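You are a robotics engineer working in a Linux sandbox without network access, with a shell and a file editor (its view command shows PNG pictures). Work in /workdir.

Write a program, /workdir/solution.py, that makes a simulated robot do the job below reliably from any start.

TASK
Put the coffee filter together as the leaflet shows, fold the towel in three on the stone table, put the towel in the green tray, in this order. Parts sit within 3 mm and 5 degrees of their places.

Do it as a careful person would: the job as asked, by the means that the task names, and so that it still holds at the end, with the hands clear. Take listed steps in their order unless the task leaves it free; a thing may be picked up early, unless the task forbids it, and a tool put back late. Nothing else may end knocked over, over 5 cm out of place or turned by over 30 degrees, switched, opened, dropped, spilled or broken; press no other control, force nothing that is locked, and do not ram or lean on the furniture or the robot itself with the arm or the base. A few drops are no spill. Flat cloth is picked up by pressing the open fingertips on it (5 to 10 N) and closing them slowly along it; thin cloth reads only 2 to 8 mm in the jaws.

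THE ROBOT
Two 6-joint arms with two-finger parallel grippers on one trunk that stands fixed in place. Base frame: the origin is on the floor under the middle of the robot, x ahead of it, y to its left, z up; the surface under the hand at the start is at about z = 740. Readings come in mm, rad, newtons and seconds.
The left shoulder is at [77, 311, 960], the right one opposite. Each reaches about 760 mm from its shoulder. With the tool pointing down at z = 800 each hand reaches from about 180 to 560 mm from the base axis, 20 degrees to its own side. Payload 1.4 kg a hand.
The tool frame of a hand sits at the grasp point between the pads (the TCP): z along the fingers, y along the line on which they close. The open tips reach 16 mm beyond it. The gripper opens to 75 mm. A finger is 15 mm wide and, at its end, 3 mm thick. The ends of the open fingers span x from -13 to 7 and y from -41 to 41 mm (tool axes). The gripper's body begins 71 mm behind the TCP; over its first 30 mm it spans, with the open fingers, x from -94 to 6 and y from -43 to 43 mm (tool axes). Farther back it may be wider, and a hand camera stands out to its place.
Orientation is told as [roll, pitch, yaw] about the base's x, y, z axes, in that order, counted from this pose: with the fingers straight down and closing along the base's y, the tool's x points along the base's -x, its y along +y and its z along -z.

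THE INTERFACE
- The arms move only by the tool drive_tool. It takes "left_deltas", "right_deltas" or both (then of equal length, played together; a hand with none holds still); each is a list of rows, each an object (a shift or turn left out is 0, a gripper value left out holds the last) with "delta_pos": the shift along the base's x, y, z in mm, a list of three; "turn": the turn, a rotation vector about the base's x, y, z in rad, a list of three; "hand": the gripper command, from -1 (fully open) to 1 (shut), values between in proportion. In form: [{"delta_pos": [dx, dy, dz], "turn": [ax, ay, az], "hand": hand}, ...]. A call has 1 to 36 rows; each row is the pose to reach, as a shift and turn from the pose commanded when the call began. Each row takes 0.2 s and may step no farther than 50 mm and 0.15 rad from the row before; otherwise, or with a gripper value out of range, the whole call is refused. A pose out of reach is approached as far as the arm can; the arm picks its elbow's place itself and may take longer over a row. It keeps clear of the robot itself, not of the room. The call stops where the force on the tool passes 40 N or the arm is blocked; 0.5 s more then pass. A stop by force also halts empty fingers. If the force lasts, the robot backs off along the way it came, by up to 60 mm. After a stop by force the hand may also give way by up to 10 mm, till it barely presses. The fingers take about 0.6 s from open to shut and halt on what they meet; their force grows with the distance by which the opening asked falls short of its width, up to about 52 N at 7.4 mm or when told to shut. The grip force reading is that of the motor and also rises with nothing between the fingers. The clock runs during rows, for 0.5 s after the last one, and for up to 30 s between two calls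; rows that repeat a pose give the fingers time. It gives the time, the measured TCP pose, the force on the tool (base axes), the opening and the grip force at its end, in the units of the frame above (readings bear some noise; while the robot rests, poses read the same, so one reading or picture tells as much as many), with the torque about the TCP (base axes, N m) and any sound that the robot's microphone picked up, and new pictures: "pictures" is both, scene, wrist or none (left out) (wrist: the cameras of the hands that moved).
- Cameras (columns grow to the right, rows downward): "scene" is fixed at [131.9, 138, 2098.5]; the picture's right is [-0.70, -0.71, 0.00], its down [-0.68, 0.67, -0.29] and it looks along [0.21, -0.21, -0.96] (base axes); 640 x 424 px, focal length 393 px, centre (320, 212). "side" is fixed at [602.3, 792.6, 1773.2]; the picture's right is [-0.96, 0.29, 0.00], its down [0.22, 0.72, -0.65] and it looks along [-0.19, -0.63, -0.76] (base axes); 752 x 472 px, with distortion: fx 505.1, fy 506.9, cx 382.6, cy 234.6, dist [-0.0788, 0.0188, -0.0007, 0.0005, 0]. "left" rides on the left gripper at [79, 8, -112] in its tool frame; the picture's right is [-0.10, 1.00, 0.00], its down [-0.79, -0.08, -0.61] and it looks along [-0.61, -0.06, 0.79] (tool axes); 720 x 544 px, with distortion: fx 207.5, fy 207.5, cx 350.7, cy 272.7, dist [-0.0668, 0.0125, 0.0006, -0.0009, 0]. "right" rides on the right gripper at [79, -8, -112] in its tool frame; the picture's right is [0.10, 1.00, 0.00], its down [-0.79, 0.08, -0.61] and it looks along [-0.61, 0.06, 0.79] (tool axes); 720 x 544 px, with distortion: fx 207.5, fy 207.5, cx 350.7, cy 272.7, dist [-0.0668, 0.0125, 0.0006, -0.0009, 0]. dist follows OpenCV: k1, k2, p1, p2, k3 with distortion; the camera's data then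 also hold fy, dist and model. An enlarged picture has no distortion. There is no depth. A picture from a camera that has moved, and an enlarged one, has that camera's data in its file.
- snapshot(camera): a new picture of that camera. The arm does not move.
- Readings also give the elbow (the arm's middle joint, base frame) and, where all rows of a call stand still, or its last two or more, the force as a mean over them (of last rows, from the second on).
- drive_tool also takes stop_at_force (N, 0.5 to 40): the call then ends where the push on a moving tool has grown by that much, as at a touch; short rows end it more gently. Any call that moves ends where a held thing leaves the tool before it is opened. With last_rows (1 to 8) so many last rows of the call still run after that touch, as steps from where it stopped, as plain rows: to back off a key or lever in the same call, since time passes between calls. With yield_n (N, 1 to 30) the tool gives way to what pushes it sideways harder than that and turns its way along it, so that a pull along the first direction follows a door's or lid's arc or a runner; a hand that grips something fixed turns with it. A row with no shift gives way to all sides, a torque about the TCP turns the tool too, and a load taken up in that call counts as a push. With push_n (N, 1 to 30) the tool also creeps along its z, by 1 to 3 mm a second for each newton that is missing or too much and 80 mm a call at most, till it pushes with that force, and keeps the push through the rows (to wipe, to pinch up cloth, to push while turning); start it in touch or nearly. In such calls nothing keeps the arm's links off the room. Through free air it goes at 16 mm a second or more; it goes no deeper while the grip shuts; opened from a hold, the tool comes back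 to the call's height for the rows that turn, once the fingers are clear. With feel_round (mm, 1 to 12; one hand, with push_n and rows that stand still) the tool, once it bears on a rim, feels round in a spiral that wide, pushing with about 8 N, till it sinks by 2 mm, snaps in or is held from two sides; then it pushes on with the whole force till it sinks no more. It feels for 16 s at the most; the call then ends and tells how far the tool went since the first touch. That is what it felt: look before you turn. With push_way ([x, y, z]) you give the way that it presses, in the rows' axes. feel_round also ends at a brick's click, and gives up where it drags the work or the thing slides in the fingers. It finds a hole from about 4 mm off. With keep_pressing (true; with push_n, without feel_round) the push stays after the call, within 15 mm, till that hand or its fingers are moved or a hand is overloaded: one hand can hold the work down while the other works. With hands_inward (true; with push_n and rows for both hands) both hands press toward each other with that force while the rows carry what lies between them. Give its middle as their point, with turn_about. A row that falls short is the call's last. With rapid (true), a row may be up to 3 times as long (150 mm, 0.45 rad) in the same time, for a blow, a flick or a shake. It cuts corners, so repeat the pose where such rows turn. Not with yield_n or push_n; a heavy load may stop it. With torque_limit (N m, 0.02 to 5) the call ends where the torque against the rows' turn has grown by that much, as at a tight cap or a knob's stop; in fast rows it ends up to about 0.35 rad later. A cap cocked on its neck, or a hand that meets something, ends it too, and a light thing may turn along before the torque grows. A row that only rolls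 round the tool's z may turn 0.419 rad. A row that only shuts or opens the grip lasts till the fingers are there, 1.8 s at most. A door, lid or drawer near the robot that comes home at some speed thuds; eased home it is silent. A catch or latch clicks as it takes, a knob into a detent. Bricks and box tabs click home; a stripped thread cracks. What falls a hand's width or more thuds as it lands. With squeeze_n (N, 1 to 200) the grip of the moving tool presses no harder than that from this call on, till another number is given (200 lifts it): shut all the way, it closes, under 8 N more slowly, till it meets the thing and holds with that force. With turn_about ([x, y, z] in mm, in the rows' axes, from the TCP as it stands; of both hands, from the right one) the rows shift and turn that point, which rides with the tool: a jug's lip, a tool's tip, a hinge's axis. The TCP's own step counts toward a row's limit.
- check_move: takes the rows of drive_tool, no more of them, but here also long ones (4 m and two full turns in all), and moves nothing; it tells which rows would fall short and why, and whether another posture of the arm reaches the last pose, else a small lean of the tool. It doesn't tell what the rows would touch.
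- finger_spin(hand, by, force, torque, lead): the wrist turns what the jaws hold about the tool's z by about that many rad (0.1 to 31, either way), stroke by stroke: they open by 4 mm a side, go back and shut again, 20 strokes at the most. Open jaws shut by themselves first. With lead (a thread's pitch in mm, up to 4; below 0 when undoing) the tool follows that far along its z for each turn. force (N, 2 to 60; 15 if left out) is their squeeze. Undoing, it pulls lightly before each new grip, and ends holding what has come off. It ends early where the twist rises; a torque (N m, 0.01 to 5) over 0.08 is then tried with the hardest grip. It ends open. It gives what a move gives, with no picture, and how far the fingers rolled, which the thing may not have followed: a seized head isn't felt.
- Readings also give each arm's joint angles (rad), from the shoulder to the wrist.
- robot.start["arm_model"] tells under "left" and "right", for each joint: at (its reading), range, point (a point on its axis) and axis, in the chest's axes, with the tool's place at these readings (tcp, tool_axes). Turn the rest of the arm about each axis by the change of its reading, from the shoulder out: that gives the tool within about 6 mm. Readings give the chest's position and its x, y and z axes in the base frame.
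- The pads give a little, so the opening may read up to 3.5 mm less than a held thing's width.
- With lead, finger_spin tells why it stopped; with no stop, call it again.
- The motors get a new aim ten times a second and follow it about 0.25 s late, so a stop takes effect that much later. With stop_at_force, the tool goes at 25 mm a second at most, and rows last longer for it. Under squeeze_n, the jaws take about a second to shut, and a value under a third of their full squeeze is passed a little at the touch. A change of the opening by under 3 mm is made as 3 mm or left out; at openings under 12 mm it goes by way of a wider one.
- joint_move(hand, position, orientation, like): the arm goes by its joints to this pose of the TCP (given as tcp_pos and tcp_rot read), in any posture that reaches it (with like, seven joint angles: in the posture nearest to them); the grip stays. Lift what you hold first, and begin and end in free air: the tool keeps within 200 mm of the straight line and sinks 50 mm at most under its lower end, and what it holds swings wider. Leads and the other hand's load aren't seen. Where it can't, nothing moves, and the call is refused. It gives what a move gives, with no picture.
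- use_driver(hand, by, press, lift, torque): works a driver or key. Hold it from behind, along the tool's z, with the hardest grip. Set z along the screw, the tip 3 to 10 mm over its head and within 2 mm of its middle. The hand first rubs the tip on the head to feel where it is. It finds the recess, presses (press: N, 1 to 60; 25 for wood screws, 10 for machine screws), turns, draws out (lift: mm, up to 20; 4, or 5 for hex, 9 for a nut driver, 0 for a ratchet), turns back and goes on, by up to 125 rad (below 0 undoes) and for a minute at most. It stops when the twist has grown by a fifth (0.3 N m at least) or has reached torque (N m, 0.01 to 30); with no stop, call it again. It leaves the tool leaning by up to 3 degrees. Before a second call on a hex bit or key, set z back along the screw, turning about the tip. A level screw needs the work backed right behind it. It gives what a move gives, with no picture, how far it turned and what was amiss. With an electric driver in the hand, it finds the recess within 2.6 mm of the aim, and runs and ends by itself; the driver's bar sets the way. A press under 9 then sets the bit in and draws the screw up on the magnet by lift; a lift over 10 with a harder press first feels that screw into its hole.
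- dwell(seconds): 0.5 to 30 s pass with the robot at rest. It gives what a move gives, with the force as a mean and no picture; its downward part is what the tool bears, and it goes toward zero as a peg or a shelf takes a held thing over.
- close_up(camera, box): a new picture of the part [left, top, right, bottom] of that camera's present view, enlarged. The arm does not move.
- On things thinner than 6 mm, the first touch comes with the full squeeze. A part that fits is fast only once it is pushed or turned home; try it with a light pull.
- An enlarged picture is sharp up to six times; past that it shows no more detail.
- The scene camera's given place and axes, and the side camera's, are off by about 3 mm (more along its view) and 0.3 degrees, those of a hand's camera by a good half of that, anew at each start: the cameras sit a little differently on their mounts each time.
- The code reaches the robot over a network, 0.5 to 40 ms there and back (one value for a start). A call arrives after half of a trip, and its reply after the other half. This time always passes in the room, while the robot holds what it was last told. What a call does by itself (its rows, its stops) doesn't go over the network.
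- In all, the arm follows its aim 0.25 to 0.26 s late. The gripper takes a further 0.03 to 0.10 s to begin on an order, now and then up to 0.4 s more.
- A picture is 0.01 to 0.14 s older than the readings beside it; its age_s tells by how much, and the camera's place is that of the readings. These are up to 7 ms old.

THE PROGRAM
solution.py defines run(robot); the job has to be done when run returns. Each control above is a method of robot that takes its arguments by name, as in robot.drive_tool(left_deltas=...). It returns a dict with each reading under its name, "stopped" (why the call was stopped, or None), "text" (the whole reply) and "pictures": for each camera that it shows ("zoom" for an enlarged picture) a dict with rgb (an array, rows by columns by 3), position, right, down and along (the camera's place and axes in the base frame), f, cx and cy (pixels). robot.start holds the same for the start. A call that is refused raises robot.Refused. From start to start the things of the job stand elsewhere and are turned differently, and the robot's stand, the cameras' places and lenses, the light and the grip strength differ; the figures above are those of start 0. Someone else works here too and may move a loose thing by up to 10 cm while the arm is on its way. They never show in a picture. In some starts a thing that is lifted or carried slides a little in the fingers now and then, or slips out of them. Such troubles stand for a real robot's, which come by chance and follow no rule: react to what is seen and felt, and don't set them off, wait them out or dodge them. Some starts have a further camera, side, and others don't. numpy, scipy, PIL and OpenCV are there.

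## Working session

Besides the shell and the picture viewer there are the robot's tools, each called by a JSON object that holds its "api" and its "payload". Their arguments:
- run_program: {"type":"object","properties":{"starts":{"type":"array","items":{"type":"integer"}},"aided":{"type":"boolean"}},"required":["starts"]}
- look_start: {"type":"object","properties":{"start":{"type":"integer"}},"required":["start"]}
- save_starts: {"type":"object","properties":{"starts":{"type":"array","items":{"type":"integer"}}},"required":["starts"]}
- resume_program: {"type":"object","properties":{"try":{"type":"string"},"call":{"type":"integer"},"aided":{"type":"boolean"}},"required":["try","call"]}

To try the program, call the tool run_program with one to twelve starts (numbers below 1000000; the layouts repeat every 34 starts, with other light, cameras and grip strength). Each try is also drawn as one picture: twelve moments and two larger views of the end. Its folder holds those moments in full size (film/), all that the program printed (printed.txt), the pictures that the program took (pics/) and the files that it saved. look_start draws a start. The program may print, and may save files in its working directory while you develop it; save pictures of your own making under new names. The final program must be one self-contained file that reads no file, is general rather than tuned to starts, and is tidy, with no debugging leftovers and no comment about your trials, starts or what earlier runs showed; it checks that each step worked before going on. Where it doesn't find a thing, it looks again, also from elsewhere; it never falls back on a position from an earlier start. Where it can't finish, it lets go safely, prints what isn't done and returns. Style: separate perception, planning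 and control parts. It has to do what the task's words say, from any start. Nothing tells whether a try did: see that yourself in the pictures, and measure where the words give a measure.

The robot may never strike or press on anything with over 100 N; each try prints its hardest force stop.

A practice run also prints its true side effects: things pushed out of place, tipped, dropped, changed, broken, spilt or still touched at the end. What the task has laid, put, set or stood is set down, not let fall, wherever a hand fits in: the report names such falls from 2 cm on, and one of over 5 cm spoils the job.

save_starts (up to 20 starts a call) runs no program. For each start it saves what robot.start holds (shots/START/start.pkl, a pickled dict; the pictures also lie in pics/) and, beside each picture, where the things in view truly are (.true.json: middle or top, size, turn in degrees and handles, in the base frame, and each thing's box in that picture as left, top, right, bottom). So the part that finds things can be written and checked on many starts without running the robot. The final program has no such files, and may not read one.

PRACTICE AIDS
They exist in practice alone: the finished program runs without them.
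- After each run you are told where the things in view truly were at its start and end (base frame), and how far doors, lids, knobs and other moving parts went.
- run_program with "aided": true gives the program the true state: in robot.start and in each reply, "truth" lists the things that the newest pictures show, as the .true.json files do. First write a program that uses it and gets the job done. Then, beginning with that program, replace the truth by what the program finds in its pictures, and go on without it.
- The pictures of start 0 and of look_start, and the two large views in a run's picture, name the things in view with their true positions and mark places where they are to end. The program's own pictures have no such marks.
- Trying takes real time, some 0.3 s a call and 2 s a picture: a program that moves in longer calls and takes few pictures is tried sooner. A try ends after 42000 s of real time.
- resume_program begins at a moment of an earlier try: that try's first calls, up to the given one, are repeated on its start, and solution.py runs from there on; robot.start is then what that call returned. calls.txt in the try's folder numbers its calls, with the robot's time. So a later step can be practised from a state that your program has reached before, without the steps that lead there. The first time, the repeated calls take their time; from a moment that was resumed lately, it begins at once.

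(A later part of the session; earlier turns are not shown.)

```bash
cd /workdir; cat src/a_head.py src/k_cloth.py src/fc_plan_tray.py src/n_run.py; cat src/e_towel.py
```

```text
"""Assemble the coffee filter, fold the towel in three and lay it in the green tray.

Lengths are in mm, angles in rad, and places in the robot's base frame.
"""
import copy
import itertools

import cv2
import numpy as np
from scipy import ndimage
from scipy.spatial.transform import Rotation

TABLE_Z = 740.0
BOARD_SIZE, BOARD_Z = (300.0, 130.0), TABLE_Z + 8
TRAY_SIZE, TRAY_RIM_Z, TRAY_FLOOR_Z = (340.0, 180.0), TABLE_Z + 22, TABLE_Z + 4
TOWEL_LENGTH, TOWEL_WIDTH = 380.0, 280.0
FULL_OPENING, FINGERTIP = 75.0, np.array([-3.0, 0.0, 16.0])
SIDES = ("left", "right")
UP = np.array([0.0, 0.0, 1.0])


class Failure(Exception):
    """A step could not be done."""


# ======================================================================== control: cloth

class ClothHands:
    """Pinching and carrying cloth."""

    WIDE = 45.0

    def __init__(self, bench):
        self.bench, self.rig, self.arms = bench, bench.rig, bench.rig.arms

    def tip(self, side):
        position, axes = self.arms[side].pose
        return position + axes @ FINGERTIP

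    def stance(self, side):
        roll, _, yaw = angles_of(self.arms[side].aim[1])
        return stance(self.tip(side), self.tip(side)[2], yaw, roll)

    def raised(self, side, z):
        """The hand's stance, at this height if that is higher."""
        return at_height(self.stance(side), max(self.tip(side)[2], z))

    def span(self):
        return norm(self.tip("left") - self.tip("right"))

    def tension(self):
        """The pull between the hands, as the swing joints feel it, which have the least friction."""
        swings = {side: left_of(heading(arm.kinematics.bearing(self.tip(side)))) for side, arm in self.arms.items()}
        shares = np.array([swings[side] @ unit(self.tip(OTHER[side]) - self.tip(side))[:2] for side in SIDES])
        return shares @ [swings[side] @ self.arms[side].force[:2] for side in SIDES] / (shares @ shares)

    def holding(self, sides=SIDES):
        return [side for side in sides if 0.25 < self.arms[side].opening < 28]

    def hold_layers(self):
        """Whether both hands hold more than one layer."""
        return min(arm.opening for arm in self.arms.values()) > 2.15

    def carry(self, ways, step=40.0, openings=None, best_tilt=0.1, **options):
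        """Follow the ways, also after the cloth has slipped; tells whether the hands got to the ends."""
        route = Route(self.bench.room, self.arms, ways, step, best_tilt)
        if route.lack > Route.MARGIN:
            raise Failure("there is no clear way for the hands")
        paths = route.paths(openings)
        for _ in range(4):
            if self.rig.play(paths, **options):
                return True
            if self.rig.stopped or not self.rig.cut_short:
                break
            gaps = sum(np.linalg.norm([p for p, _, _ in path] - self.arms[side].pose[0], axis=1)
                       for side, path in paths.items())
            paths = {side: path[int(gaps.argmin()):] for side, path in paths.items()}
        return False

    def press(self, widths, shifts, squeeze):
        """Press the fingertips down while the fingers go through these openings."""
        for _ in range(4):
            self.rig.stand(widths, shifts, push_n=7.0, push_way=[0, 0, -1], squeeze_n=squeeze)
            if not self.rig.cut_short:
                break
            widths, shifts = {side: [0.0, 0.0] for side in widths}, None

    def close(self, pinches):
        """Close the fingers slowly along the cloth, and harder where it has not yet folded up between them."""
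        self.rig.settle({side: self.arms[side].aim for side in pinches}, 2.0, 1)
        shares = np.r_[np.zeros(8), np.linspace(0, 1, 8)]
        self.press({side: pinch.width * (1 - shares) for side, pinch in pinches.items()},
                   {side: np.outer(np.r_[shares[1:], 1], at(pinch.sweep, 0)) for side, pinch in pinches.items()}, 15.0)
        stiff = [side for side, pinch in pinches.items() if self.arms[side].opening > 8 or pinch.edge.layers > 1]
        if stiff:
            self.press({side: [0.0] * 2 for side in stiff}, None, 32.0)

    def pinch(self, pinches):
        """Make the pinches; gives the hands that then hold cloth."""
        if not self.carry({side: pinch.way() for side, pinch in pinches.items()}, (45.0, 40.0, 14.0),
                          {side: pinch.width for side, pinch in pinches.items()}):
            self.rig.stand({side: [self.WIDE] for side in pinches})
            return []
        self.close(pinches)
        return self.holding(pinches)

    def open_empty(self):
        """Open the hands that are shut on nothing, or on too little to be felt."""
        sides = [side for side in SIDES if self.arms[side].opening <= 0.25]
        if sides:
            self.rig.stand({side: [self.WIDE] * 2 for side in sides})

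    def smooth_out(self, floor=TABLE_Z):
        """Loosen both grips and wipe outward over the edges, as far as there is room, so that the cloth unrolls."""
        apart, ways = unit((self.tip("left") - self.tip("right"))[:2]), {}
        for side, arm in self.arms.items():
            here = self.stance(side)
            points = here[:2] + np.outer(np.arange(12, 58), arm.sign * apart)
            reach = np.argmax(np.r_[self.bench.room.finger_space(points), -1] < 0)
            ways[side] = [stance(here[:2] + arm.sign * min(out, reach) * apart, floor + height, *here[3:])
                          for out, height in ((4, 8), (38, 8), (45, 30))]
        self.rig.stand({side: [max(arm.opening + 8, 14.0)] * 2 for side, arm in self.arms.items()})
        self.carry(ways, 12.0)
        self.let_go(SIDES, 22.0)

    def slide(self, way):
        """Take the tray by its rim with the right hand, slide it along a way and let go."""
        arm, width = self.arms["right"], 20.0
        self.carry({"right": [at_height(way[0], z) for z in (TRAVEL_Z, TRAY_RIM_Z + 12)]}, (45.0, 35.0), {"right": width})
        self.rig.settle({"right": arm.aim}, 1.5, 2)
        try:
            if self.carry({"right": way[:1]}, 10.0, stop_at_force=14.0):
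                self.rig.stand({"right": [0.0] * 2}, squeeze_n=35.0)
                self.carry({"right": [at_height(place, place[2] + 2) for place in way]}, 25.0)
        finally:
            self.let_go(["right"], width)

    def let_go(self, sides, width=WIDE):
        """Open the fingers so far, draw them up and open them wide."""
        self.rig.stand({side: [width] * 2 for side in sides})
        ways = {side: [self.raised(side, z) for z in (self.tip(side)[2] + 25, TRAVEL_Z)] for side in sides}
        self.rig.play(Route(self.bench.room, self.arms, ways, (15.0, 45.0)).paths())
        if width < self.WIDE:
            self.rig.stand({side: [self.WIDE] * 2 for side in sides})


# ======================================================================== planning: the tray

class TrayErrand:
    """The tray's trip round the far right corner of the folded towel to just beyond it, and home again.

    Only there do both hands reach it. The right hand slides it by its left rim, which comes to face the towel.
    """

    GAP = 28.0

    def __init__(self, tray, packet):
        self.home = Rect(tray.middle, packet.angle - np.pi / 2 + wrap(tray.angle - packet.angle + np.pi / 2, np.pi),
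                         *TRAY_SIZE)
        self.pivot = packet.point(-packet.length / 2, -packet.width / 2)

    def dock(self, packet, room):
        """The tray's place beyond the towel, nearer to it or shifted to the right as far as the room asks."""
        docks = [Rect(packet.point(-aside, -(packet.width + TRAY_SIZE[1]) / 2 - gap), packet.angle, *TRAY_SIZE)
                 for aside in range(0, 81, 10) for gap in (self.GAP, self.GAP - 8)]
        return max(docks, key=lambda dock: min(room.tray_space(dock.outline()).min(), 18))

    def courses(self, tray, goal):
        """Series of places that lead the tray to a goal; they differ in how far back it is kept while it turns.

        A place is told by the tray's angle and by where the towel's corner lies in the tray's frame.
        """
        mean, beside = self.home.angle + np.pi / 4, TRAY_SIZE[1] / 2 + self.GAP
        start = Rect(tray.middle, mean + wrap(tray.angle - mean, np.pi), *TRAY_SIZE)
        first, last = ((place.angle, *place.local(self.pivot)) for place in (start, goal))
        across, sense = max(first, last), 1 if last > first else -1
        turns = [[(mean, along, beside)] for along in (0, 30, -30, 60, -60, 90)]
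        turns += [[(mean, half, beside), (across[0], full, across[2])][::sense]
                  for half, full in ((30, 0), (90, 90), (130, 130))]
        for stops in turns if abs(goal.angle - start.angle) > 0.6 else [[]]:
            legs = [np.linspace(a, b, 5)[1:] for a, b in zip([first] + stops, stops + [last])]
            yield [Rect(Rect(self.pivot, angle, 0, 0).point(-along, -aside), angle, *TRAY_SIZE)
                   for angle, along, aside in np.concatenate([[first]] + legs)]

    def way(self, planner, goal):
        """The stances of the hand that slides the tray to a goal with the least tilt, or None."""
        room, choices = planner.room, []
        for course in self.courses(room.tray, goal):
            space = room.tray_space(np.array([place.outline() for place in course[2:-1]])).min()
            for grip in (0, -40, -80, 40, -120) if space > 0 else ():
                way = [stance(place.point(grip, TRAY_SIZE[1] / 2 - 1.5), TRAY_FLOOR_Z + 6, place.angle) for place in course]
                route = Route(room, planner.arms, {"right": way}, np.inf)
                if route.lack <= 0:
                    choices.append((abs(route.tilts["right"]).max() + abs(grip) / 300 - min(space, 45) / 100, way))
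        for _, way in sorted(choices, key=by_worth):
            if planner.fits({"right": [at_height(way[0], TRAVEL_Z)] + way}, 60.0):
                return way
        return None


def lies_at(place, goal, tolerance):
    """Whether a rectangle stands within so many mm of another all round."""
    return goal.distance(place.corners()).max() < tolerance


# ======================================================================== the whole job

def run(robot):
    bench = Bench(Rig(robot))
    to_do = ["put the coffee filter together", "fold the towel and put it in the tray"]
    try:
        bench.calibrate()
        coffee_filter = FilterJob(bench)
        coffee_filter.run()
        to_do.pop(0)
        TowelJob(bench).run()
        to_do = ["keep the coffee filter together"]
        coffee_filter.confirm()
        to_do = []
    except Failure as failure:
        print(f"Not done: {'; '.join(to_do)}. Reason: {failure}.")
    try:
        bench.park()
    except Failure as failure:
        print(f"The hands could not be drawn back: {failure}.")


# ======================================================================== perception: the towel

STRIPE_INSET, FIRST_LINES = 21.5, (52.0, 57.5)


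def towel_pattern(a, b, first):
    """The towel's redness a mm in from a long edge and b mm in from a short one, given the first cross line."""
    lines = np.maximum(soft((4 - abs(wrap(a - 20, 40))) / 4), soft((4 - abs(wrap(b - first, 40))) / 4) * (b > 30))
    stripe = soft((7.5 - abs(b - STRIPE_INSET)) / 4)
    return np.maximum(0.52 * lines, stripe) * soft(a / 4) * soft(b / 4)


def redness(view, points, table=None):
    """How red the picture is at a map of points 1.5 mm apart, and the broad red faces, such as wood, left out of it."""
    colours = Colours(view, table, 1.0)
    red = sample((colours.red + 0.4 * colours.blue) * soft((colours.relative[..., 0] - 0.25) / 0.15),
                 view.pixels(points))
    wood = cv2.dilate(cv2.morphologyEx((red > 0.14).astype(np.uint8), cv2.MORPH_OPEN, disc(15)), disc(4))
    return np.where(wood, 0, red).astype(np.float32), wood > 0


def towel_mask(red, hidden=False):
    """The patch of a redness map that the towel's lines cover; hidden parts may join its pieces."""
    lines = cv2.morphologyEx((red > 0.3).astype(np.uint8), cv2.MORPH_OPEN, np.ones((2, 2), np.uint8))
    closed = cv2.morphologyEx(np.pad(lines, 25), cv2.MORPH_CLOSE, disc(19))[25:-25, 25:-25] > 0
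    pieces = [blob & closed for blob in blobs(closed | hidden)] + [closed & False]
    return ndimage.binary_fill_holes(max(pieces, key=lambda piece: red[piece].sum()))


def find_towel(view, middle, table, ignore):
    """The middle and the radius of the towel in a picture that may blur its lines, or None."""
    points = Grid(middle, 520, 1.5).points()
    points = points[towel_mask(1.8 * redness(view, at(points, TABLE_Z + 2), table)[0] * ~ignore(points))]
    if len(points) < 1500:
        return None
    middle, radius = cv2.minEnclosingCircle(points.astype(np.float32))
    return np.array(middle), radius


def hang_length(view, tip, table):
    """How far the towel hangs below the fingertips, in a picture from the side."""
    aside, drop = np.meshgrid(np.arange(-120, 121, 1.5), np.arange(0, 500, 1.5))
    points = at(tip[:2] + aside[..., None] * left_of(unit((tip - view.position)[:2])), tip[2] - drop)
    return float(drop[towel_mask(redness(view, points, table)[0])].max(initial=0))


def steps_from(mask, cell):
    """For each cell of a mask, the length in cells of the way to it from one of them."""
    steps, reached = np.zeros(mask.shape), np.zeros(mask.shape, np.uint8)
    reached[cell] = 1
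    kernels = [cv2.getStructuringElement(shape, (3, 3)) for shape in (cv2.MORPH_CROSS, cv2.MORPH_RECT)]
    for count in itertools.count(1):
        grown = cv2.dilate(reached, kernels[count % 2]) & mask
        if np.array_equal(grown, reached):
            return steps
        steps[grown > reached], reached = count, grown


class Edge:
    """A place on the towel's outline, with the way out of the cloth there.

    breadth tells how blunt the outline is. At the end of a stripe, corner tells how well the pattern fits
    that of a flat corner, body is the way from the short edge into the cloth, and cover is how far the table
    beyond it is hidden.
    """

    def __init__(self, point, outward, breadth=55.0, corner=0.0, body=None, layers=1):
        self.point, self.outward, self.breadth, self.layers = np.array(point, float), unit(outward), breadth, layers
        self.corner, self.body, self.cover = corner, body, 0.0

    @property
    def flat(self):
        return self.corner > 0.66


class Stripe:
    """A visible piece of a dark stripe: its middle line, its ends on the outline, and the hidden lengths beyond it.

    An end next to something that hides the table counts only if it looks like a corner, and of a short stripe
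    only the freer one does.
    """

    def __init__(self, line, ends):
        self.line, self.middle = line, line.mean(axis=0)
        self.direction = np.linalg.svd(line - self.middle, full_matrices=False)[2][0]
        along = np.sort((line - self.middle) @ self.direction)
        self.span, self.length, self.gap = along[[0, -1]], float(np.ptp(along)), float(np.diff(along).max())
        self.bend = float(np.percentile(abs((line - self.middle) @ left_of(self.direction)), 90))
        self.corners = [end for end in ends if end.corner > 0.8 or not end.cover]
        self.ends = [end for end in self.corners if self.length > 215 or end.cover == min(e.cover for e in ends)]
        self.hidden = [max(end.cover, 75) for end in ends if end not in self.ends]

    def is_whole(self):
        """Whether it runs straight across the towel, as far as it can be seen."""
        return (self.ends and len(self.ends + self.hidden) == 2 and self.bend < 16
                and max(215 - sum(self.hidden), 70) < self.length < TOWEL_WIDTH + 20)


def joined(stripes):
    """The stripes that two pieces make up, as where an arm hides the middle."""
    for a, b in itertools.combinations(stripes, 2):
        apart = unit(a.middle - b.middle)
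        ends = [end for stripe, way in ((a, apart), (b, -apart)) for end in stripe.corners if end.outward @ way > 0.95]
        if len(ends) == 2:
            yield Stripe(np.r_[a.line, b.line], ends)


class Hem:
    """A short edge that lies straight: a frame in its middle that points out of the cloth, and its visible corners.

    flaw is how much of its length is missing, as where a corner is turned over.
    """

    def __init__(self, stripe, cloth):
        outward = left_of(stripe.direction) * np.sign(left_of(stripe.direction) @ (stripe.middle - cloth.middle))
        frame = Rect(stripe.middle + STRIPE_INSET * outward, angle_of(outward), 0, 0)
        along, across = frame.local(cloth.points).T
        self.overhang, self.corners, sides, self.flaw = float(along.max()), {}, [], 0.0
        for end in stripe.ends:
            sign = np.sign(end.outward @ frame.across)
            sides.append(sign * np.max(sign * across[abs(along + 72) < 30], initial=0))
            self.flaw += max(sign * (sides[-1] - frame.local(end.point)[1]) - 4, 0) + 10 * (not end.flat)
            self.corners[SIDES[int(sign < 0)]] = Edge(end.point, sign * frame.across, 55.0, end.corner, -outward)
        if len(sides) == 1:
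            sides.append(sides[0] - np.sign(sides[0]) * TOWEL_WIDTH)
        self.flaw += max(TOWEL_WIDTH - 12 - np.ptp(sides), 0)
        self.frame = Rect(frame.point(0, np.mean(sides)), frame.angle, 0, np.ptp(sides))


class Cloth:
    """The towel as a picture shows it, mapped onto the table.

    ignore and hidden tell for points on the table where the towel cannot lie, and where it cannot be seen.
    """

    def __init__(self, view, middle, half, table, ignore, hidden):
        self.grid = Grid(middle, half, 1.5)
        points = self.grid.points()
        (red, wood), ignored = redness(view, at(points, TABLE_Z + 2), table), ignore(points)
        self.red, self.hidden = red * ~ignored, hidden(points) | ~view.sees(at(points, TABLE_Z), 3)
        self.mask = towel_mask(self.red, self.hidden)
        self.hidden |= wood & (cv2.dilate(ignored.astype(np.uint8), disc(12)) == 0)
        self.points, self.area = points[self.mask], self.mask.sum() * self.grid.step ** 2
        self.stripes, self.corners, self.tips, self.hems = [], [], [], []
        if self.area > 3000:
            self.middle = self.points.mean(axis=0)
            self.stripes = [self.stripe_along(line) for line in self.dark_lines()]
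            self.corners = [end for stripe in self.stripes for end in stripe.corners if end.flat or end.breadth < 60]
            self.stripes = list(joined(self.stripes)) + self.stripes
            self.hems = [Hem(stripe, self) for stripe in self.stripes if stripe.is_whole()]
            self.tips = self.outline_tips()

    def is_whole(self):
        """Whether all of the outline is in view."""
        unseen = np.pad(self.hidden[1:-1, 1:-1], 1, constant_values=True)
        return not (cv2.dilate(self.mask.astype(np.uint8), disc(6)) & unseen).any()

    def fold_flaw(self):
        """By how many mm the outline and the upper stripe miss those of the towel folded in three."""
        box, flaws = self.box(), [np.inf]
        for stripe in self.stripes:
            ends = abs(box.local(stripe.middle + np.outer(stripe.span, stripe.direction)))
            misses = np.linalg.norm(ends - [box.length / 2 - 6, box.width / 2 - STRIPE_INSET], axis=1)
            flaws.append(max(misses.max() - 6, (stripe.gap - 20) / 3, (box.length - stripe.length) / 2 - 12))
        return max(box.length - TOWEL_WIDTH - 6, 2 * (TOWEL_WIDTH - 5 - box.length), abs(box.width - THIRD) - 2,
                   box.width - self.area / box.length - 10, min(flaws))

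    def breadth_toward(self, direction):
        """How broad the towel's end is that points this way."""
        along = self.points @ direction
        return np.ptp(self.points[along > along.max() - 60] @ left_of(direction)) if self.tips else 0.0

    def box(self):
        """The smallest rectangle round the towel."""
        middle, size, angle = cv2.minAreaRect(self.points.astype(np.float32))
        return Rect(middle, np.radians(angle) + np.pi / 2 * (size[1] > size[0]), max(size), min(size))

    def values(self, image, xy):
        xy = np.asarray(xy, float)
        return sample(image.astype(np.float32), self.grid.cells(xy.reshape(-1, xy.shape[-2], 2))).reshape(xy.shape[:-1])

    def dark_lines(self):
        """The middle line of each visible piece of the dark stripes."""
        dark = cv2.morphologyEx((self.mask & (self.red > 0.76)).astype(np.uint8), cv2.MORPH_OPEN, disc(1))
        for piece in blobs(dark):
            window = ndimage.find_objects(piece.astype(int))[0]
            mask, xy = piece[window].astype(np.uint8), self.grid.points()[window]
            if mask.sum() * self.grid.step ** 2 < 220:
                break
            steps = steps_from(mask, tuple(np.argwhere(mask)[0]))
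            steps = steps_from(mask, np.unravel_index(steps.argmax(), steps.shape)) // 4
            line = np.array([xy[(steps == k) & (mask > 0)].mean(axis=0) for k in range(int(steps.max()) + 1)])
            if len(line) >= 6:
                yield line[2:-2]
            else:
                middle = xy[mask > 0].mean(axis=0)
                yield middle + np.outer([-1, 1], np.linalg.svd(xy[mask > 0] - middle, full_matrices=False)[2][0])

    def stripe_along(self, line):
        points, ends = [line], []
        for path in (line, line[::-1]):
            outward = unit(path[0] - path[min(8, len(path) - 1)])
            ray = path[0] + np.outer(np.arange(160), outward)
            dark, rim = np.argmax(self.values(self.red, ray) < 0.55), np.argmin(self.values(self.mask, ray) > 0.5)
            points.append(ray[[dark]])
            if rim - dark < (75 if len(line) > 25 else 25):
                ends.append(self.corner_at(ray[dark if rim - dark < 8 else rim - 2], outward))
                if self.values(self.hidden, ray[:rim + 20]).any():
                    ends[-1].cover = self.values(self.hidden, ray[dark:]).sum()
        return Stripe(np.concatenate(points), ends)

    def near(self, point):
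        """The cloth round a point, and how broad it is there."""
        points = self.points[np.linalg.norm(self.points - point, axis=1) < 45]
        return points, len(points) * self.grid.step ** 2 / 45

    def pattern_fit(self, point, outward, size):
        """How well a square of this size fits a corner's pattern, with the stripe ending at the point.

        Also gives the side of the stripe on which the cloth then lies.
        """
        a, b = (v.ravel() for v in np.meshgrid(np.arange(3.0, size, 2.5), np.r_[3:11:2.5, 33:size:2.5]))
        patterns = np.array([unit(red - red.mean()) for red in (towel_pattern(a, b, first) for first in FIRST_LINES)])
        poses = list(itertools.product((1, -1), np.arange(-0.2, 0.21, 3.5 / size), (-4, -2, 0, 2, 4), (-2, 0, 2)))
        hand, turn, inward, aside = np.array(poses, float).T[..., None]
        out = heading(angle_of(outward) + turn)
        xy = point - out * (a + inward)[..., None] + left_of(out) * (hand * (b - STRIPE_INSET + aside))[..., None]
        red = np.minimum(self.values(self.red, xy), 0.6)
        red -= red.mean(axis=1, keepdims=True)
        scores = (red @ patterns.T).max(axis=1) / (np.linalg.norm(red, axis=1) + 0.2)
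        return float(scores.max()), left_of(outward) * hand[scores.argmax(), 0]

    def corner_at(self, point, outward):
        return Edge(point, outward, max(self.near(point)[1], 40), *self.pattern_fit(point, outward, 68))

    def uncovered(self, corner):
        """How far the pattern runs on from a corner unbroken by another layer, from 0 to 1."""
        return self.pattern_fit(corner.point, corner.outward, 130)[0]

    def corner_near(self, point):
        """The corner that was seen at this point before, or None."""
        corners = [end for stripe in self.stripes for end in stripe.corners
                   if norm(end.point - point) < (70 if end in self.corners else 35)]
        return max(corners, key=lambda edge: edge.corner - norm(edge.point - point) / 200, default=None)

    def tip(self, direction):
        """The place that stands out farthest this way: a flat corner if one lies there."""
        point = self.points[np.argmax(self.points @ direction)]
        corners = [edge for edge in self.corners if edge.flat and norm(edge.point - point) < 42]
        if corners:
            return max(corners, key=lambda edge: edge.corner)
        points, breadth = self.near(point)
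        return Edge(point, point - points.mean(axis=0), breadth)

    def outline_tips(self):
        """The places that stand out farthest, all round, as far as they are in plain view."""
        tips = []
        for tip in map(self.tip, heading(np.arange(16) * np.pi / 8)):
            in_view = tip.flat or not self.values(self.hidden, tip.point + 15 * heading(np.arange(8) * np.pi / 4)).any()
            if in_view and all(norm(tip.point - other.point) > 35 for other in tips):
                tips.append(tip)
        return tips
```

```bash
cd /workdir; cat src/fb_plan_towel.py; cat dev/tw.py dev/e20.py
```

```text
# ======================================================================== planning: the towel

THIRD = TOWEL_LENGTH / 3
CORNER_HANG_Z, HEM_HANG_Z = TABLE_Z + 470, TABLE_Z + TOWEL_LENGTH + 5
NEAR, NARROW, SHORT_SPAN = -2 * THIRD, 195.0, TOWEL_WIDTH + 25
OTHER = {"left": "right", "right": "left"}


def hang_depth(span):
    """How far the towel hangs from two corners held this far apart."""
    return TOWEL_LENGTH if span < SHORT_SPAN else TOWEL_LENGTH * TOWEL_WIDTH / (span + 45)


class Pinch:
    """A pinch at the towel's outline.

    The inner finger lands on the cloth and stays there; the outer one lands beside the cloth, a little
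    lower, and sweeps the edge up against it. A narrow tip is taken between both fingers.
    """

    GAP, BITE, INSET = 8.0, 28.0, 16.0

    def __init__(self, edge, yaw):
        self.edge, self.yaw = edge, yaw
        jaws = left_of(heading(yaw))
        if abs(edge.outward @ jaws) < 0.6:
            self.width, self.roll, self.sweep, self.xy = 62.0, 0.0, np.zeros(2), edge.point - 28 * edge.outward
        else:
            outer, thick = np.sign(edge.outward @ jaws), edge.layers > 1
            bite = self.BITE if edge.flat else 42.0 if thick else 40.0
            self.width, self.roll = self.GAP + bite, -outer * (0.22 if thick else 0.06)
            self.sweep = -outer * jaws * self.width / 2 * (edge.flat or thick)
            self.xy = edge.point - outer * jaws * (bite - self.GAP) / 2
            if edge.flat:
                self.xy = self.xy - edge.body * (STRIPE_INSET - self.INSET)

    def shifted(self, way):
        other = copy.copy(self)
        other.xy = self.xy + way
        return other

    def deeper(self):
        """The pinch for another try, farther into the cloth."""
        return self.shifted(-(6 if self.edge.flat else 12) * self.edge.outward)

    def at(self, z):
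        return stance(self.xy, z, self.yaw, self.roll)

    def way(self):
        return [self.at(z) for z in (TRAVEL_Z, TABLE_Z + 45, TABLE_Z + 8)]


class TowelPlanner:
    """Chooses where to take the towel, and its ways over the lane between the tray and the board."""

    def __init__(self, room, rig):
        self.room, self.rig, self.arms = room, rig, rig.arms
        self.missed = []
        self.lane = self.find_lane()

    def fits(self, ways, step=np.inf, gap=-np.inf):
        route = Route(self.room, self.arms, ways, step)
        return route.lack <= 0 and route.arm_gap > gap and (
            step == np.inf or route.arm_gap > 100 or self.rig.is_clear(route.paths()))

    def abreast(self, places, lane=None):
        """Ways of both hands side by side through places (along, aside, z, span)."""
        lane = lane or self.lane
        return {side: [stance(lane.point(along, aside + arm.sign * span / 2), z, lane.angle)
                       for along, aside, z, span in places] for side, arm in self.arms.items()}

    def through(self, side, places):
        """A way of one hand through places (xy, z), facing away from its shoulder."""
        return {side: [stance(xy, z, self.arms[side].kinematics.bearing(xy)) for xy, z in places]}

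    def first_fit(self, choices, step=np.inf):
        ways = next((ways for ways in choices if self.fits(ways, step)), None)
        if ways is None:
            raise Failure("the hands have no room to lay the towel")
        return ways

    def find_lane(self):
        """The roomiest strip for the towel; its middle is where the far edge is to lie."""
        table, lanes = self.room.table, []
        along = np.arange(-2 * THIRD - 20, 21, 20.0)
        for far, aside, turn in itertools.product(range(45, 130, 20), range(-150, 151, 10), (0, -0.08, 0.08)):
            lane = Rect(table.point(far, aside), table.angle + turn, 0, 0)
            points = lane.point(along, 0 * along)
            lane.width = 2 * min(self.room.tray.distance(points).min(), self.room.board.distance(points).min())
            if lane.width > TOWEL_WIDTH + 20:
                drawback = 0.25 * abs(lane.middle[1]) + 200 * abs(turn) + 0.3 * abs(far - 85)
                lanes.append((min(lane.width, 400) - drawback - max(lane.middle[0] - 575, 0), lane))
        span = NARROW
        places = (45, 0, HEM_HANG_Z, span), (10, 0, TABLE_Z, span + 40), (-2 * THIRD, 0, TABLE_Z, span)
        for _, lane in sorted(lanes, key=by_worth, reverse=True)[:150]:
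            if self.fits(self.abreast(places, lane)):
                return lane
        raise Failure("there is no free place on the table that both hands reach")

    def pinches(self, side, edge, exact=False):
        """The pinches that this hand can make at an edge, the best first."""
        arm, found = self.arms[side], []
        bearing = arm.kinematics.bearing(edge.point)
        slants = {0: 0.0} if exact or edge.flat else {0: 0.0, 0.5: 0.5, -0.5: 0.5}
        if edge.flat and not exact:
            slants[0.5 * np.sign(edge.outward @ left_of(edge.body))] = 0.4
        if edge.breadth < 36 and not edge.flat:
            slants = {np.pi / 2: 0.0, np.pi / 2 + 0.4: 0.3, np.pi / 2 - 0.4: 0.3, 0: 0.6}
        for slant, flip in itertools.product(slants, (0, np.pi)):
            pinch = Pinch(edge, bearing + wrap(angle_of(edge.outward) - np.pi / 2 + slant + flip - bearing))
            fingers = pinch.xy + np.outer([-1, 1], left_of(heading(pinch.yaw))) * (pinch.width / 2 + 5)
            astride = np.ptp(np.sign(self.room.tray.distance(fingers))) > 0
            if abs(pinch.yaw - bearing) < 2.0 and self.room.finger_space(fingers).min() > 5 and not astride:
                route = Route(self.room, self.arms, {side: [pinch.at(TABLE_Z)]}, np.inf)
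                if route.lack <= 0:
                    tilt = route.tilts[side][-1]
                    skid = 22 * max(tilt - 0.15, 0) * heading(pinch.yaw)
                    found.append((tilt + slants[slant] + 0.2 * abs(pinch.yaw - bearing), pinch.shifted(-skid)))
        return [pinch for _, pinch in sorted(found, key=by_worth)]

    def pinch_at(self, side, edge, other=None):
        """The best pinch at an edge, or None. With the other hand's stance, one from which both can lift."""
        for pinch in self.pinches(side, edge):
            if self.fits({side: pinch.way()}, 60.0, 30.0) and (other is None or any(
                    map(self.fits, self.gathers({side: pinch.at(TABLE_Z), OTHER[side]: other}, HEM_HANG_Z, 215)))):
                return pinch
        return None

    def first_pinch(self, cloth):
        """The hand and the pinch most likely to take the towel by one corner alone."""
        def worth(choice):
            side, edge = choice
            striped = any(norm(corner.point - edge.point) < 40 for corner in cloth.corners)
            far = norm(edge.point - self.arms[side].kinematics.base)
            return (edge.flat + 0.4 * striped - edge.breadth / 40 + norm(edge.point - cloth.middle) / 150
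                    - max(far - 520, 0) / 200 + 0.2 * (side == "left")
                    - sum(norm(edge.point - point) < 30 for point in self.missed))

        for side, edge in sorted(itertools.product(SIDES, cloth.tips), key=worth, reverse=True):
            pinch = self.pinch_at(side, edge)
            if pinch:
                return side, pinch
        raise Failure("no hand can take the towel where it lies")

    def hem(self, cloth, sense):
        """A short edge that shows whole and points away from the robot (sense 1) or toward it (-1), or None."""
        return next((hem for hem in cloth.hems
                     if sense * hem.frame.along @ self.lane.along > 0.8 and hem.overhang < 40), None)

    def side_pinches(self, edges, yaw):
        """The pinches that can be made together at the towel's left and right edges, with both hands facing one way."""
        pinches = {side: pinch for side, edge in edges.items() for pinch in self.pinches(side, edge, True)
                   if abs(wrap(pinch.yaw - yaw)) < 0.1}
        ways = {side: pinch.way() + [pinch.shifted(pinch.sweep).at(TABLE_Z)] for side, pinch in pinches.items()}
        return pinches if ways and self.fits(ways, 60.0) else {}

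    def hem_pull(self, side, pinch):
        """The way on which one hand draws a hem by its corner to its place in the lane."""
        goal = self.lane.point(-20, self.arms[side].sign * (TOWEL_WIDTH / 2 - Pinch.BITE))
        return {side: [stance(goal, TABLE_Z + 14, self.lane.angle)]}

    def gathers(self, stances, z, span):
        """Ways from these stances up and round till the hands stand abreast; they differ in when the hands turn."""
        left, right = (stances[side] for side in SIDES)
        middle, apart = (left + right)[:2] / 2, (left - right)[:2]
        turn = wrap(self.lane.angle + np.pi / 2 - angle_of(apart))
        level = max(left[2], right[2], TABLE_Z + 170)
        shares = (0.0, 0.2, 0.4, 0.6, 0.8, 1.0)
        for aside, *timing in itertools.product((0, -40, 40), *[(1.0, 0.3, 3.0)] * 2):
            ways = {}
            for (side, start), power in zip(stances.items(), timing):
                spread = self.arms[side].sign * unit(apart) * np.clip(NARROW - norm(apart), 0, 30) / 2
                ways[side] = [np.r_[start[:2] + spread, max(start[2], TABLE_Z + 70), start[3:]]]
                for u in shares:
                    width = max(norm(apart) + u * u * (span - norm(apart)), min(norm(apart) + 30 + 150 * u, NARROW))
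                    half = heading(angle_of(apart) + u * turn) * width / 2
                    xy = middle + u * (self.lane.point(-90, aside) - middle) + self.arms[side].sign * half
                    yaw = start[3] + u ** power * (self.lane.angle - start[3])
                    ways[side].append(stance(xy, level + u * (z - level), yaw, (1 - u) * start[4]))
            yield ways

    def lays(self, span):
        """Ways that lay the towel toward the robot from two holds this far apart."""
        depth = hang_depth(span)
        nears = NEAR + np.arange(-25 * (span < SHORT_SPAN), 61, 28)
        for near, low, aside, far in itertools.product(nears, (40, 100),
                                                       (0, -30, 30, -60, -90, -120), (130, 90, 45, 0)):
            yield self.abreast([(far, aside, TABLE_Z + depth + 20, span),
                                (near, aside, TABLE_Z + max(depth - 270, low), span)])

    def forward_lays(self, span):
        """Ways that lay the towel away from the robot, hanging by a short edge."""
        for length, near in itertools.product((360, 330, 300), range(-300, -149, 20)):
            yield self.abreast([(near, 0, HEM_HANG_Z + 15, span), (near + length, 0, TABLE_Z + 110, span)])

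    @staticmethod
    def zigzag(hem, span):
        """The ways that fold the towel back to its near hem and forward again, a third each time."""
        frame = Rect(hem.frame.middle, hem.frame.angle + np.pi, 0, 0)
        places = (THIRD + 10, 228), (-5, 105), (35, 85), (80, 42), (THIRD - Pinch.INSET, 12)
        return {side: [stance(frame.point(along, sign * span / 2), TABLE_Z + height, wrap(frame.angle))
                       for along, height in places] for side, sign in zip(SIDES, (1, -1))}

    def leans(self, stances):
        """Ways in which the hands keep their holds but lean and turn outward, to leave room between them."""
        for leans in itertools.product((0.45, 0.25, 0.0), (-0.45, -0.25, 0.0)):
            yield {side: [np.r_[stances[side][:3], self.lane.angle + lean, -lean]] for side, lean in zip(SIDES, leans)}

    def lookouts(self, side, xy):
        """Places from which a free hand sees the table round a point."""
        arm = self.arms[side]
        for aside, back in ((40, 0), (80, 20), (120, 50), (160, 90), (200, 130)):
            spot = xy + arm.sign * aside * self.lane.across - back * heading(arm.kinematics.bearing(xy))
            yield self.through(side, [(spot, TRAVEL_Z)])

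    def asides(self, side):
        """Places over the robot's stand where a hand is swung outward, farther out of the scene camera's view."""
        arm = self.arms[side]
        return (self.through(side, [(arm.kinematics.base + 135 * heading(arm.sign * swing), TABLE_Z + 280)])
                for swing in (1.4, 1.1, 0.8, 0.25))

    def tail_line(self, side):
        """Where one hand can let the towel hang, and where to it then draws it, away from the other hand."""
        arm, lines = self.arms[side], []
        for along, aside, angle in itertools.product(range(-160, 41, 40), range(-150, 61, 30), np.arange(1.4, 3, 0.25)):
            first = self.lane.point(along, arm.sign * aside)
            last = first + 285 * heading(self.lane.angle + arm.sign * angle)
            points = np.linspace(first, last, 7)
            space = min(self.room.floor_space(points[:5]).min() + 20, self.room.post_space(points).min() - 50,
                        -self.room.table.distance(last) - 10)
            reach = max(norm(first - self.arms[OTHER[side]].kinematics.base), norm(first - arm.kinematics.base) - 90)
            lines.append((2 * min(space, 100) - max(reach - 470, 0) - 20 * abs(angle - 2.1), first, last))
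        for _, first, last in sorted(lines, key=by_worth, reverse=True)[:80]:
            if self.fits(self.through(side, [(first, CORNER_HANG_Z), (last, TABLE_Z + 250), (last, TABLE_Z + 30)])):
                return first, last
        raise Failure("there is no room to draw the towel out")

    def next_pinch(self, cloth, stances, ages):
        """With the towel laid out from both hands: the hand that is to take a new corner and its pinch, or None.

        Best is a corner of the upper layer that shares a short edge with the one in the other hand.
        A hold that has come to nothing several times may be on several layers, and is given up.
        """
        def worth(choice):
            side, edge = choice
            way = stances[OTHER[side]][:2] - edge.point
            partners = unit(way) @ edge.outward < -0.85 and abs(norm(way) - TOWEL_WIDTH + 50) < 70
            return partners + edge.corner + 2 * uncovered[edge] + 0.1 * ages[side] + norm(way) / 800

        uncovered = {edge: cloth.uncovered(edge) for edge in cloth.corners
                     if min(norm(edge.point - hold[:2]) for hold in stances.values()) > 100}
        sides = [side for side in SIDES if ages[OTHER[side]] < max(3, ages[side] + 1)]
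        for side, edge in sorted(itertools.product(sides, uncovered), key=worth, reverse=True):
            pinch = self.pinch_at(side, edge, stances[OTHER[side]])
            if pinch:
                return side, pinch
        return None

    def packet(self, cloth):
        """The rectangle of the folded towel, with its length pointing left and its width toward the robot."""
        box = cloth.box()
        return Rect(box.middle, self.lane.angle + np.pi / 2 + wrap(box.angle - self.lane.angle - np.pi / 2, np.pi),
                    box.length, box.width)

    @staticmethod
    def grip_inset(cloth, packet):
        """How far in from the far side of the folded towel the fingers cover both the lower fold and the upper hem."""
        stripe = max(cloth.stripes, key=lambda stripe: stripe.length)
        hem = packet.width / 2 + packet.local(stripe.middle)[1] - STRIPE_INSET
        fold = 0 if hem > 6 else max(1.2 * (packet.width - THIRD - 2), 0)
        return max(fold + 15, hem + 9)

    def draw_in(self, packet, inset):
        """The pinches at the far corners of the folded towel, and the ways that draw it over the rim into the tray.

        The bottom layer hangs on the fold that is held, and nothing leaves the ground by more than the rim needs.
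        """
        tray = self.room.tray
        tray = Rect(tray.middle, packet.angle + wrap(tray.angle - packet.angle, np.pi), *TRAY_SIZE)
        edges = {side: Edge(packet.point(arm.sign * packet.length / 2, inset - packet.width / 2), arm.sign * packet.along,
                            layers=3) for side, arm in self.arms.items()}
        pinches, ways = self.side_pinches(edges, packet.angle - np.pi / 2), {}
        for side, pinch in pinches.items():
            first = pinch.xy + pinch.sweep + 8 * edges[side].outward
            last = tray.point(packet.local(first)[0], packet.local(edges[side].point)[1] - 9)
            ways[side] = [stance(first + share * (last - first), TABLE_Z + height, pinch.yaw, (1 - share) * pinch.roll)
                          for share, height in ((0.04, 40), (0.25, 54), (0.75, 48), (1.0, 16))]
        return pinches, ways
exec(open('/workdir/dev/vis.py').read())
DEV={}
def posts_from_truth(B):
    T=B.rig.robot.truth; B.posts=[(*(np.array(T[n]['centre'])+toff(B))[:2],32.,895. if 'cup' in n else 825.) for n in T if 'filter' in n and 'board' not in n and 'leaflet' not in n]
def tcorners(J): return np.array(J.rig.robot.truth['towel']['own_corners'])+toff(J.bench)
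def put(im,txt): cv2.putText(im,txt,(4,432),0,.8,(0,0,0),4); cv2.putText(im,txt,(4,432),0,.8,(255,255,255),2)
_look=TowelJob.look
def dev_look(self,camera,*a,**k):
    c=_look(self,camera,*a,**k); spy=self.rig.robot; v=self.rig.true_view(camera,View(spy.last['pictures']['zoom'])); t=spy.truth['towel']; C=tcorners(self); tag=sys._getframe(1).f_code.co_name.replace('from_','')[:4]+'F'*bool(self.folded)+'H'*bool(self.by_hem)
    im,P0=draw_cloth(c,v,''); f=441/len(im); im=cv2.resize(im,(441,441)); P=lambda p:tuple(int(a*f) for a in P0(p))
    put(im,'%d #%d %s o%.2f'%(start_no(),spy.n,tag,t['lies_open']))
    for i,p in enumerate(C): cv2.putText(im,str(i),P(p),0,.7,(255,0,255),2)
    TowelJob.im=(im,P,'top_%03d.png'%spy.n); cv2.imwrite(TowelJob.im[2],im[...,::-1])
    print('LOOK #%d'%spy.n,tag,np.c_[self.planner.lane.local(C),C[:,2]-740].astype(int).tolist(),[int(norm(C[i]-C[i-1])) for i in range(4)],t['lies_open'],t['top_z'],'hems',[(int(h.frame.width),len(h.corners),int(h.flaw),int(h.overhang)) for h in c.hems],{k:v for k,v in t.items() if k not in('name','centre','corners','own_corners','lies_open','top_z','box')} or '')
    pickle.dump((v,t,self.bench.slabs,toff(self.bench),c.grid.origin,c.grid.count,self.bench.table_colours[camera],self.planner.lane,tag,np.packbits(c.hidden)),open('look_%03d.pkl'%spy.n,'wb'))
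    return c
TowelJob.look=dev_look
_pinch=ClothHands.pinch
def dev_pinch(self,pinches):
    if hasattr(TowelJob,'im'):
        im,P,f=TowelJob.im
        for h,p in pinches.items():
            d=left_of(heading(p.yaw))*p.width/2; cv2.line(im,P(p.xy-d),P(p.xy+d),(0,0,0),3); cv2.putText(im,h[0].upper(),P(p.xy+d),0,.8,(0,0,0),2)
        cv2.imwrite(f,im[...,::-1])
    held=_pinch(self,pinches)
    for h,p in pinches.items():
        print('PINCH #%d'%self.rig.robot.n,h,'flat' if p.edge.flat else 'end' if p.edge.body is not None else 'tip','V%s b%d w%d'%(getattr(p.edge,'v','-'),p.edge.breadth,p.width),'op',self.arms[h].opening,'tilt %.2f'%np.arccos(-self.arms[h].aim[1][2,2]),'err',np.r_[(self.tip(h)[:2]-p.xy-p.sweep)@np.c_[heading(p.yaw),left_of(heading(p.yaw))],self.tip(h)[2]-740])
        if DEV.get('shots') and p.edge.flat: shot(self.bench,self,h,'',45)
    return held
ClothHands.pinch=dev_pinch
def side_top(J,tag,P=None,rad=330):
    B=J.bench; B.rig.rest(); side_view(B.rig.robot,at(J.planner.lane.point(-90,0),930) if P is None else P,rad); im=B.rig.robot.last['pictures']['zoom']['rgb']; w=im.shape[1]; im=cv2.resize(im[:,w//2-236:w//2+236],(441,441))
    im=np.clip(im*1.3,0,255).astype(np.uint8); put(im,'%d #%d %s'%(start_no(),B.rig.robot.n,tag)); cv2.imwrite('top_%03d.png'%B.rig.robot.n,im[...,::-1])
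def holds(J):
    C=tcorners(J); return {h:(int(np.linalg.norm(C-J.hands.tip(h),axis=1).argmin()),int(np.linalg.norm(C-J.hands.tip(h),axis=1).min()),J.rig.arms[h].opening) for h in J.hands.holding(SIDES)}
_hl=hang_length
def hang_length(view,tip,table):
    L=_hl(view,tip,table); J=DEV['J']; C=tcorners(J); print('HANG #%d est %d true %d'%(J.rig.robot.n,L,tip[2]-C[:,2].min()),holds(J))
    pickle.dump((view,tip,table,C),open('hang_%03d.pkl'%J.rig.robot.n,'wb')); return L
_spread=TowelJob.stretch
def dev_spread(self,*q):
    a=self.span; DEV['T']=[]; s=_spread(self,*q); self.rig.picture('scene'); print('SPREAD #%d'%self.rig.robot.n,int(a),int(self.span),holds(self),DEV['T'][-2:],'hang',int(self.hands.tip('left')[2]-tcorners(self)[:,2].min()),'of',int(self.hands.tip('left')[2]-740)); return s
TowelJob.stretch=dev_spread
_ten=ClothHands.tension
def dev_ten(self):
    t=_ten(self); DEV['T'].append((int(self.span()),round(float(t),1))); return t
ClothHands.tension=dev_ten
_press=ClothHands.press
def dev_press(self,w,sh,sq):
    if sq>20: print('STIFF',{h:self.arms[h].opening for h in w})
    _press(self,w,sh,sq)
ClothHands.press=dev_press
_pd=TowelJob.put_down
def dev_pd(self):
    import traceback; e=sys.exc_info(); spy=self.rig.robot
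    print('TROUBLE #%d'%spy.n,e[1],'>'.join(f.name for f in traceback.extract_tb(e[2]) if 'dev_' not in f.name))
    self.rig.robot=None; pickle.dump(self,open('trouble_%03d.pkl'%spy.n,'wb')); self.rig.robot=spy; _pd(self)
TowelJob.put_down=dev_pd
_sv=TowelJob.survey
def dev_sv(self):
    self.bench.park()
    if self.folded: checkpoint(self,self.rig,'f_%d'%(self.rig.robot.n+1))
    if self.rig.robot.t>DEV.get('limit',1e9): raise SystemError('time')
    return _sv(self)
TowelJob.survey=dev_sv
for _n in ('from_one_hand','from_both_hands'):
    def _w(f):
        def dev_g(J):
            if J.rig.robot.t>DEV.get('limit',1e9)+60: raise SystemError('time')
            return f(J)
        return dev_g
    setattr(TowelJob,_n,_w(getattr(TowelJob,_n)))
def true_err(C):
    best=None
    for m in (1,-1):
        I=np.array([(0,140*m),(0,-140*m),(THIRD,-140*m),(THIRD,140*m)],float); I-=I.mean(0); X=C[:,:2]-C[:,:2].mean(0)
        a=np.arctan2(np.sum(I[:,0]*X[:,1]-I[:,1]*X[:,0]),np.sum(I*X)); e=np.linalg.norm(I@rotation([0,0,a])[:2,:2].T-X,axis=1)
        if best is None or e.max()<best.max(): best=e
    return best
_flaw=Cloth.fold_flaw
def dev_flaw(self):
    J=DEV['J']; f=_flaw(self); b=self.box(); C=tcorners(J); t=J.bench.slab('tray')
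    print('PACKET #%d t%d flaw %.0f true'%(J.rig.robot.n,J.rig.robot.t,f),true_err(C).astype(int),'hems %d %d'%(norm(C[0]-C[1]),norm(C[2]-C[3])),'%d x %d'%(b.length,b.width),'out %d'%t.distance(self.points).max(),'at',t.local(b.middle).astype(int),'z',int(C[:,2].max()-740)); return f
Cloth.fold_flaw=dev_flaw
_so=ClothHands.smooth_out
def dev_so(self,*a):
    J=DEV['J']; C=tcorners(J); op=[self.arms[h].opening for h in SIDES]; sp=self.span(); _so(self,*a); self.rig.picture('scene'); D=tcorners(J); i=min((0,2),key=lambda i:norm(D[i]+D[i+1]-self.tip('left')-self.tip('right')))
    print('WIPE #%d'%self.rig.robot.n,sys._getframe(1).f_code.co_name,op,'span %d hem before %d after %d z'%(sp,norm(C[i]-C[i+1]),norm(D[i]-D[i+1])),(D[i:i+2,2]-740).astype(int))
ClothHands.smooth_out=dev_so
_st=TowelJob.slide_tray
def dev_st(self,goal):
    spy=self.rig.robot; n=spy.n; ok=_st(self,goal); self.bench.park(); self.rig.picture('scene'); t=spy.truth['green tray']
    c=np.array(t['centre'])+toff(self.bench); print('TRAY #%d-%d'%(n,spy.n),'off',goal.local(c).astype(int),'turn %.0f'%np.degrees(wrap(np.radians(t['yaw']+90)-goal.angle,np.pi)),'z',t['centre'][2],ok); return ok
TowelJob.slide_tray=dev_st
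_carry=ClothHands.carry
def dev_carry(self,ways,*a,**k):
    r=_carry(self,ways,*a,**k); f=sys._getframe(1).f_code.co_name
    if f=='into_tray' and len(ways['left'])==1: print('LIFTED',[self.arms[h].opening for h in SIDES])
    elif f=='into_tray': side_top(DEV['J'],'drawn',self.tip('left')/2+self.tip('right')/2-[40,0,0],210); print('DRAWN inset %d'%DEV.get('inset',-1),[self.arms[h].opening for h in SIDES],r)
    if f=='slide': print('SLIDE',r,self.arms['right'].opening,self.arms['right'].force)
    return r
ClothHands.carry=dev_carry
_di=TowelPlanner.draw_in
def dev_di(self,packet,inset): DEV['inset']=inset; return _di(self,packet,inset)
TowelPlanner.draw_in=dev_di
_FI,_TI,_job=FilterJob.__init__,TowelJob.__init__,run
def dev_fi(self,B): checkpoint(B,B.rig,'cal'); _FI(self,B); FD['J']=self
def dev_ti(self,B):
    note(FD['J'],'END'); B.park(); checkpoint(B,B.rig,'filter'); DEV['limit']=B.rig.robot.t+LIMIT; DEV['t0']=B.rig.robot.t; DEV['J']=self; _TI(self,B)
FilterJob.__init__,TowelJob.__init__=dev_fi,dev_ti
_fpd=FilterJob.put_down
def dev_fpd(self):
    if sys.exc_info()[1]: print('FILTERFAIL',sys.exc_info()[1])
    _fpd(self)
FilterJob.put_down=dev_fpd
LIMIT=2600
def run(robot):
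    spy=Spy(robot); _job(spy); print('DONE t%d towel %d'%(spy.t,spy.t-DEV.get('t0',0)))
```

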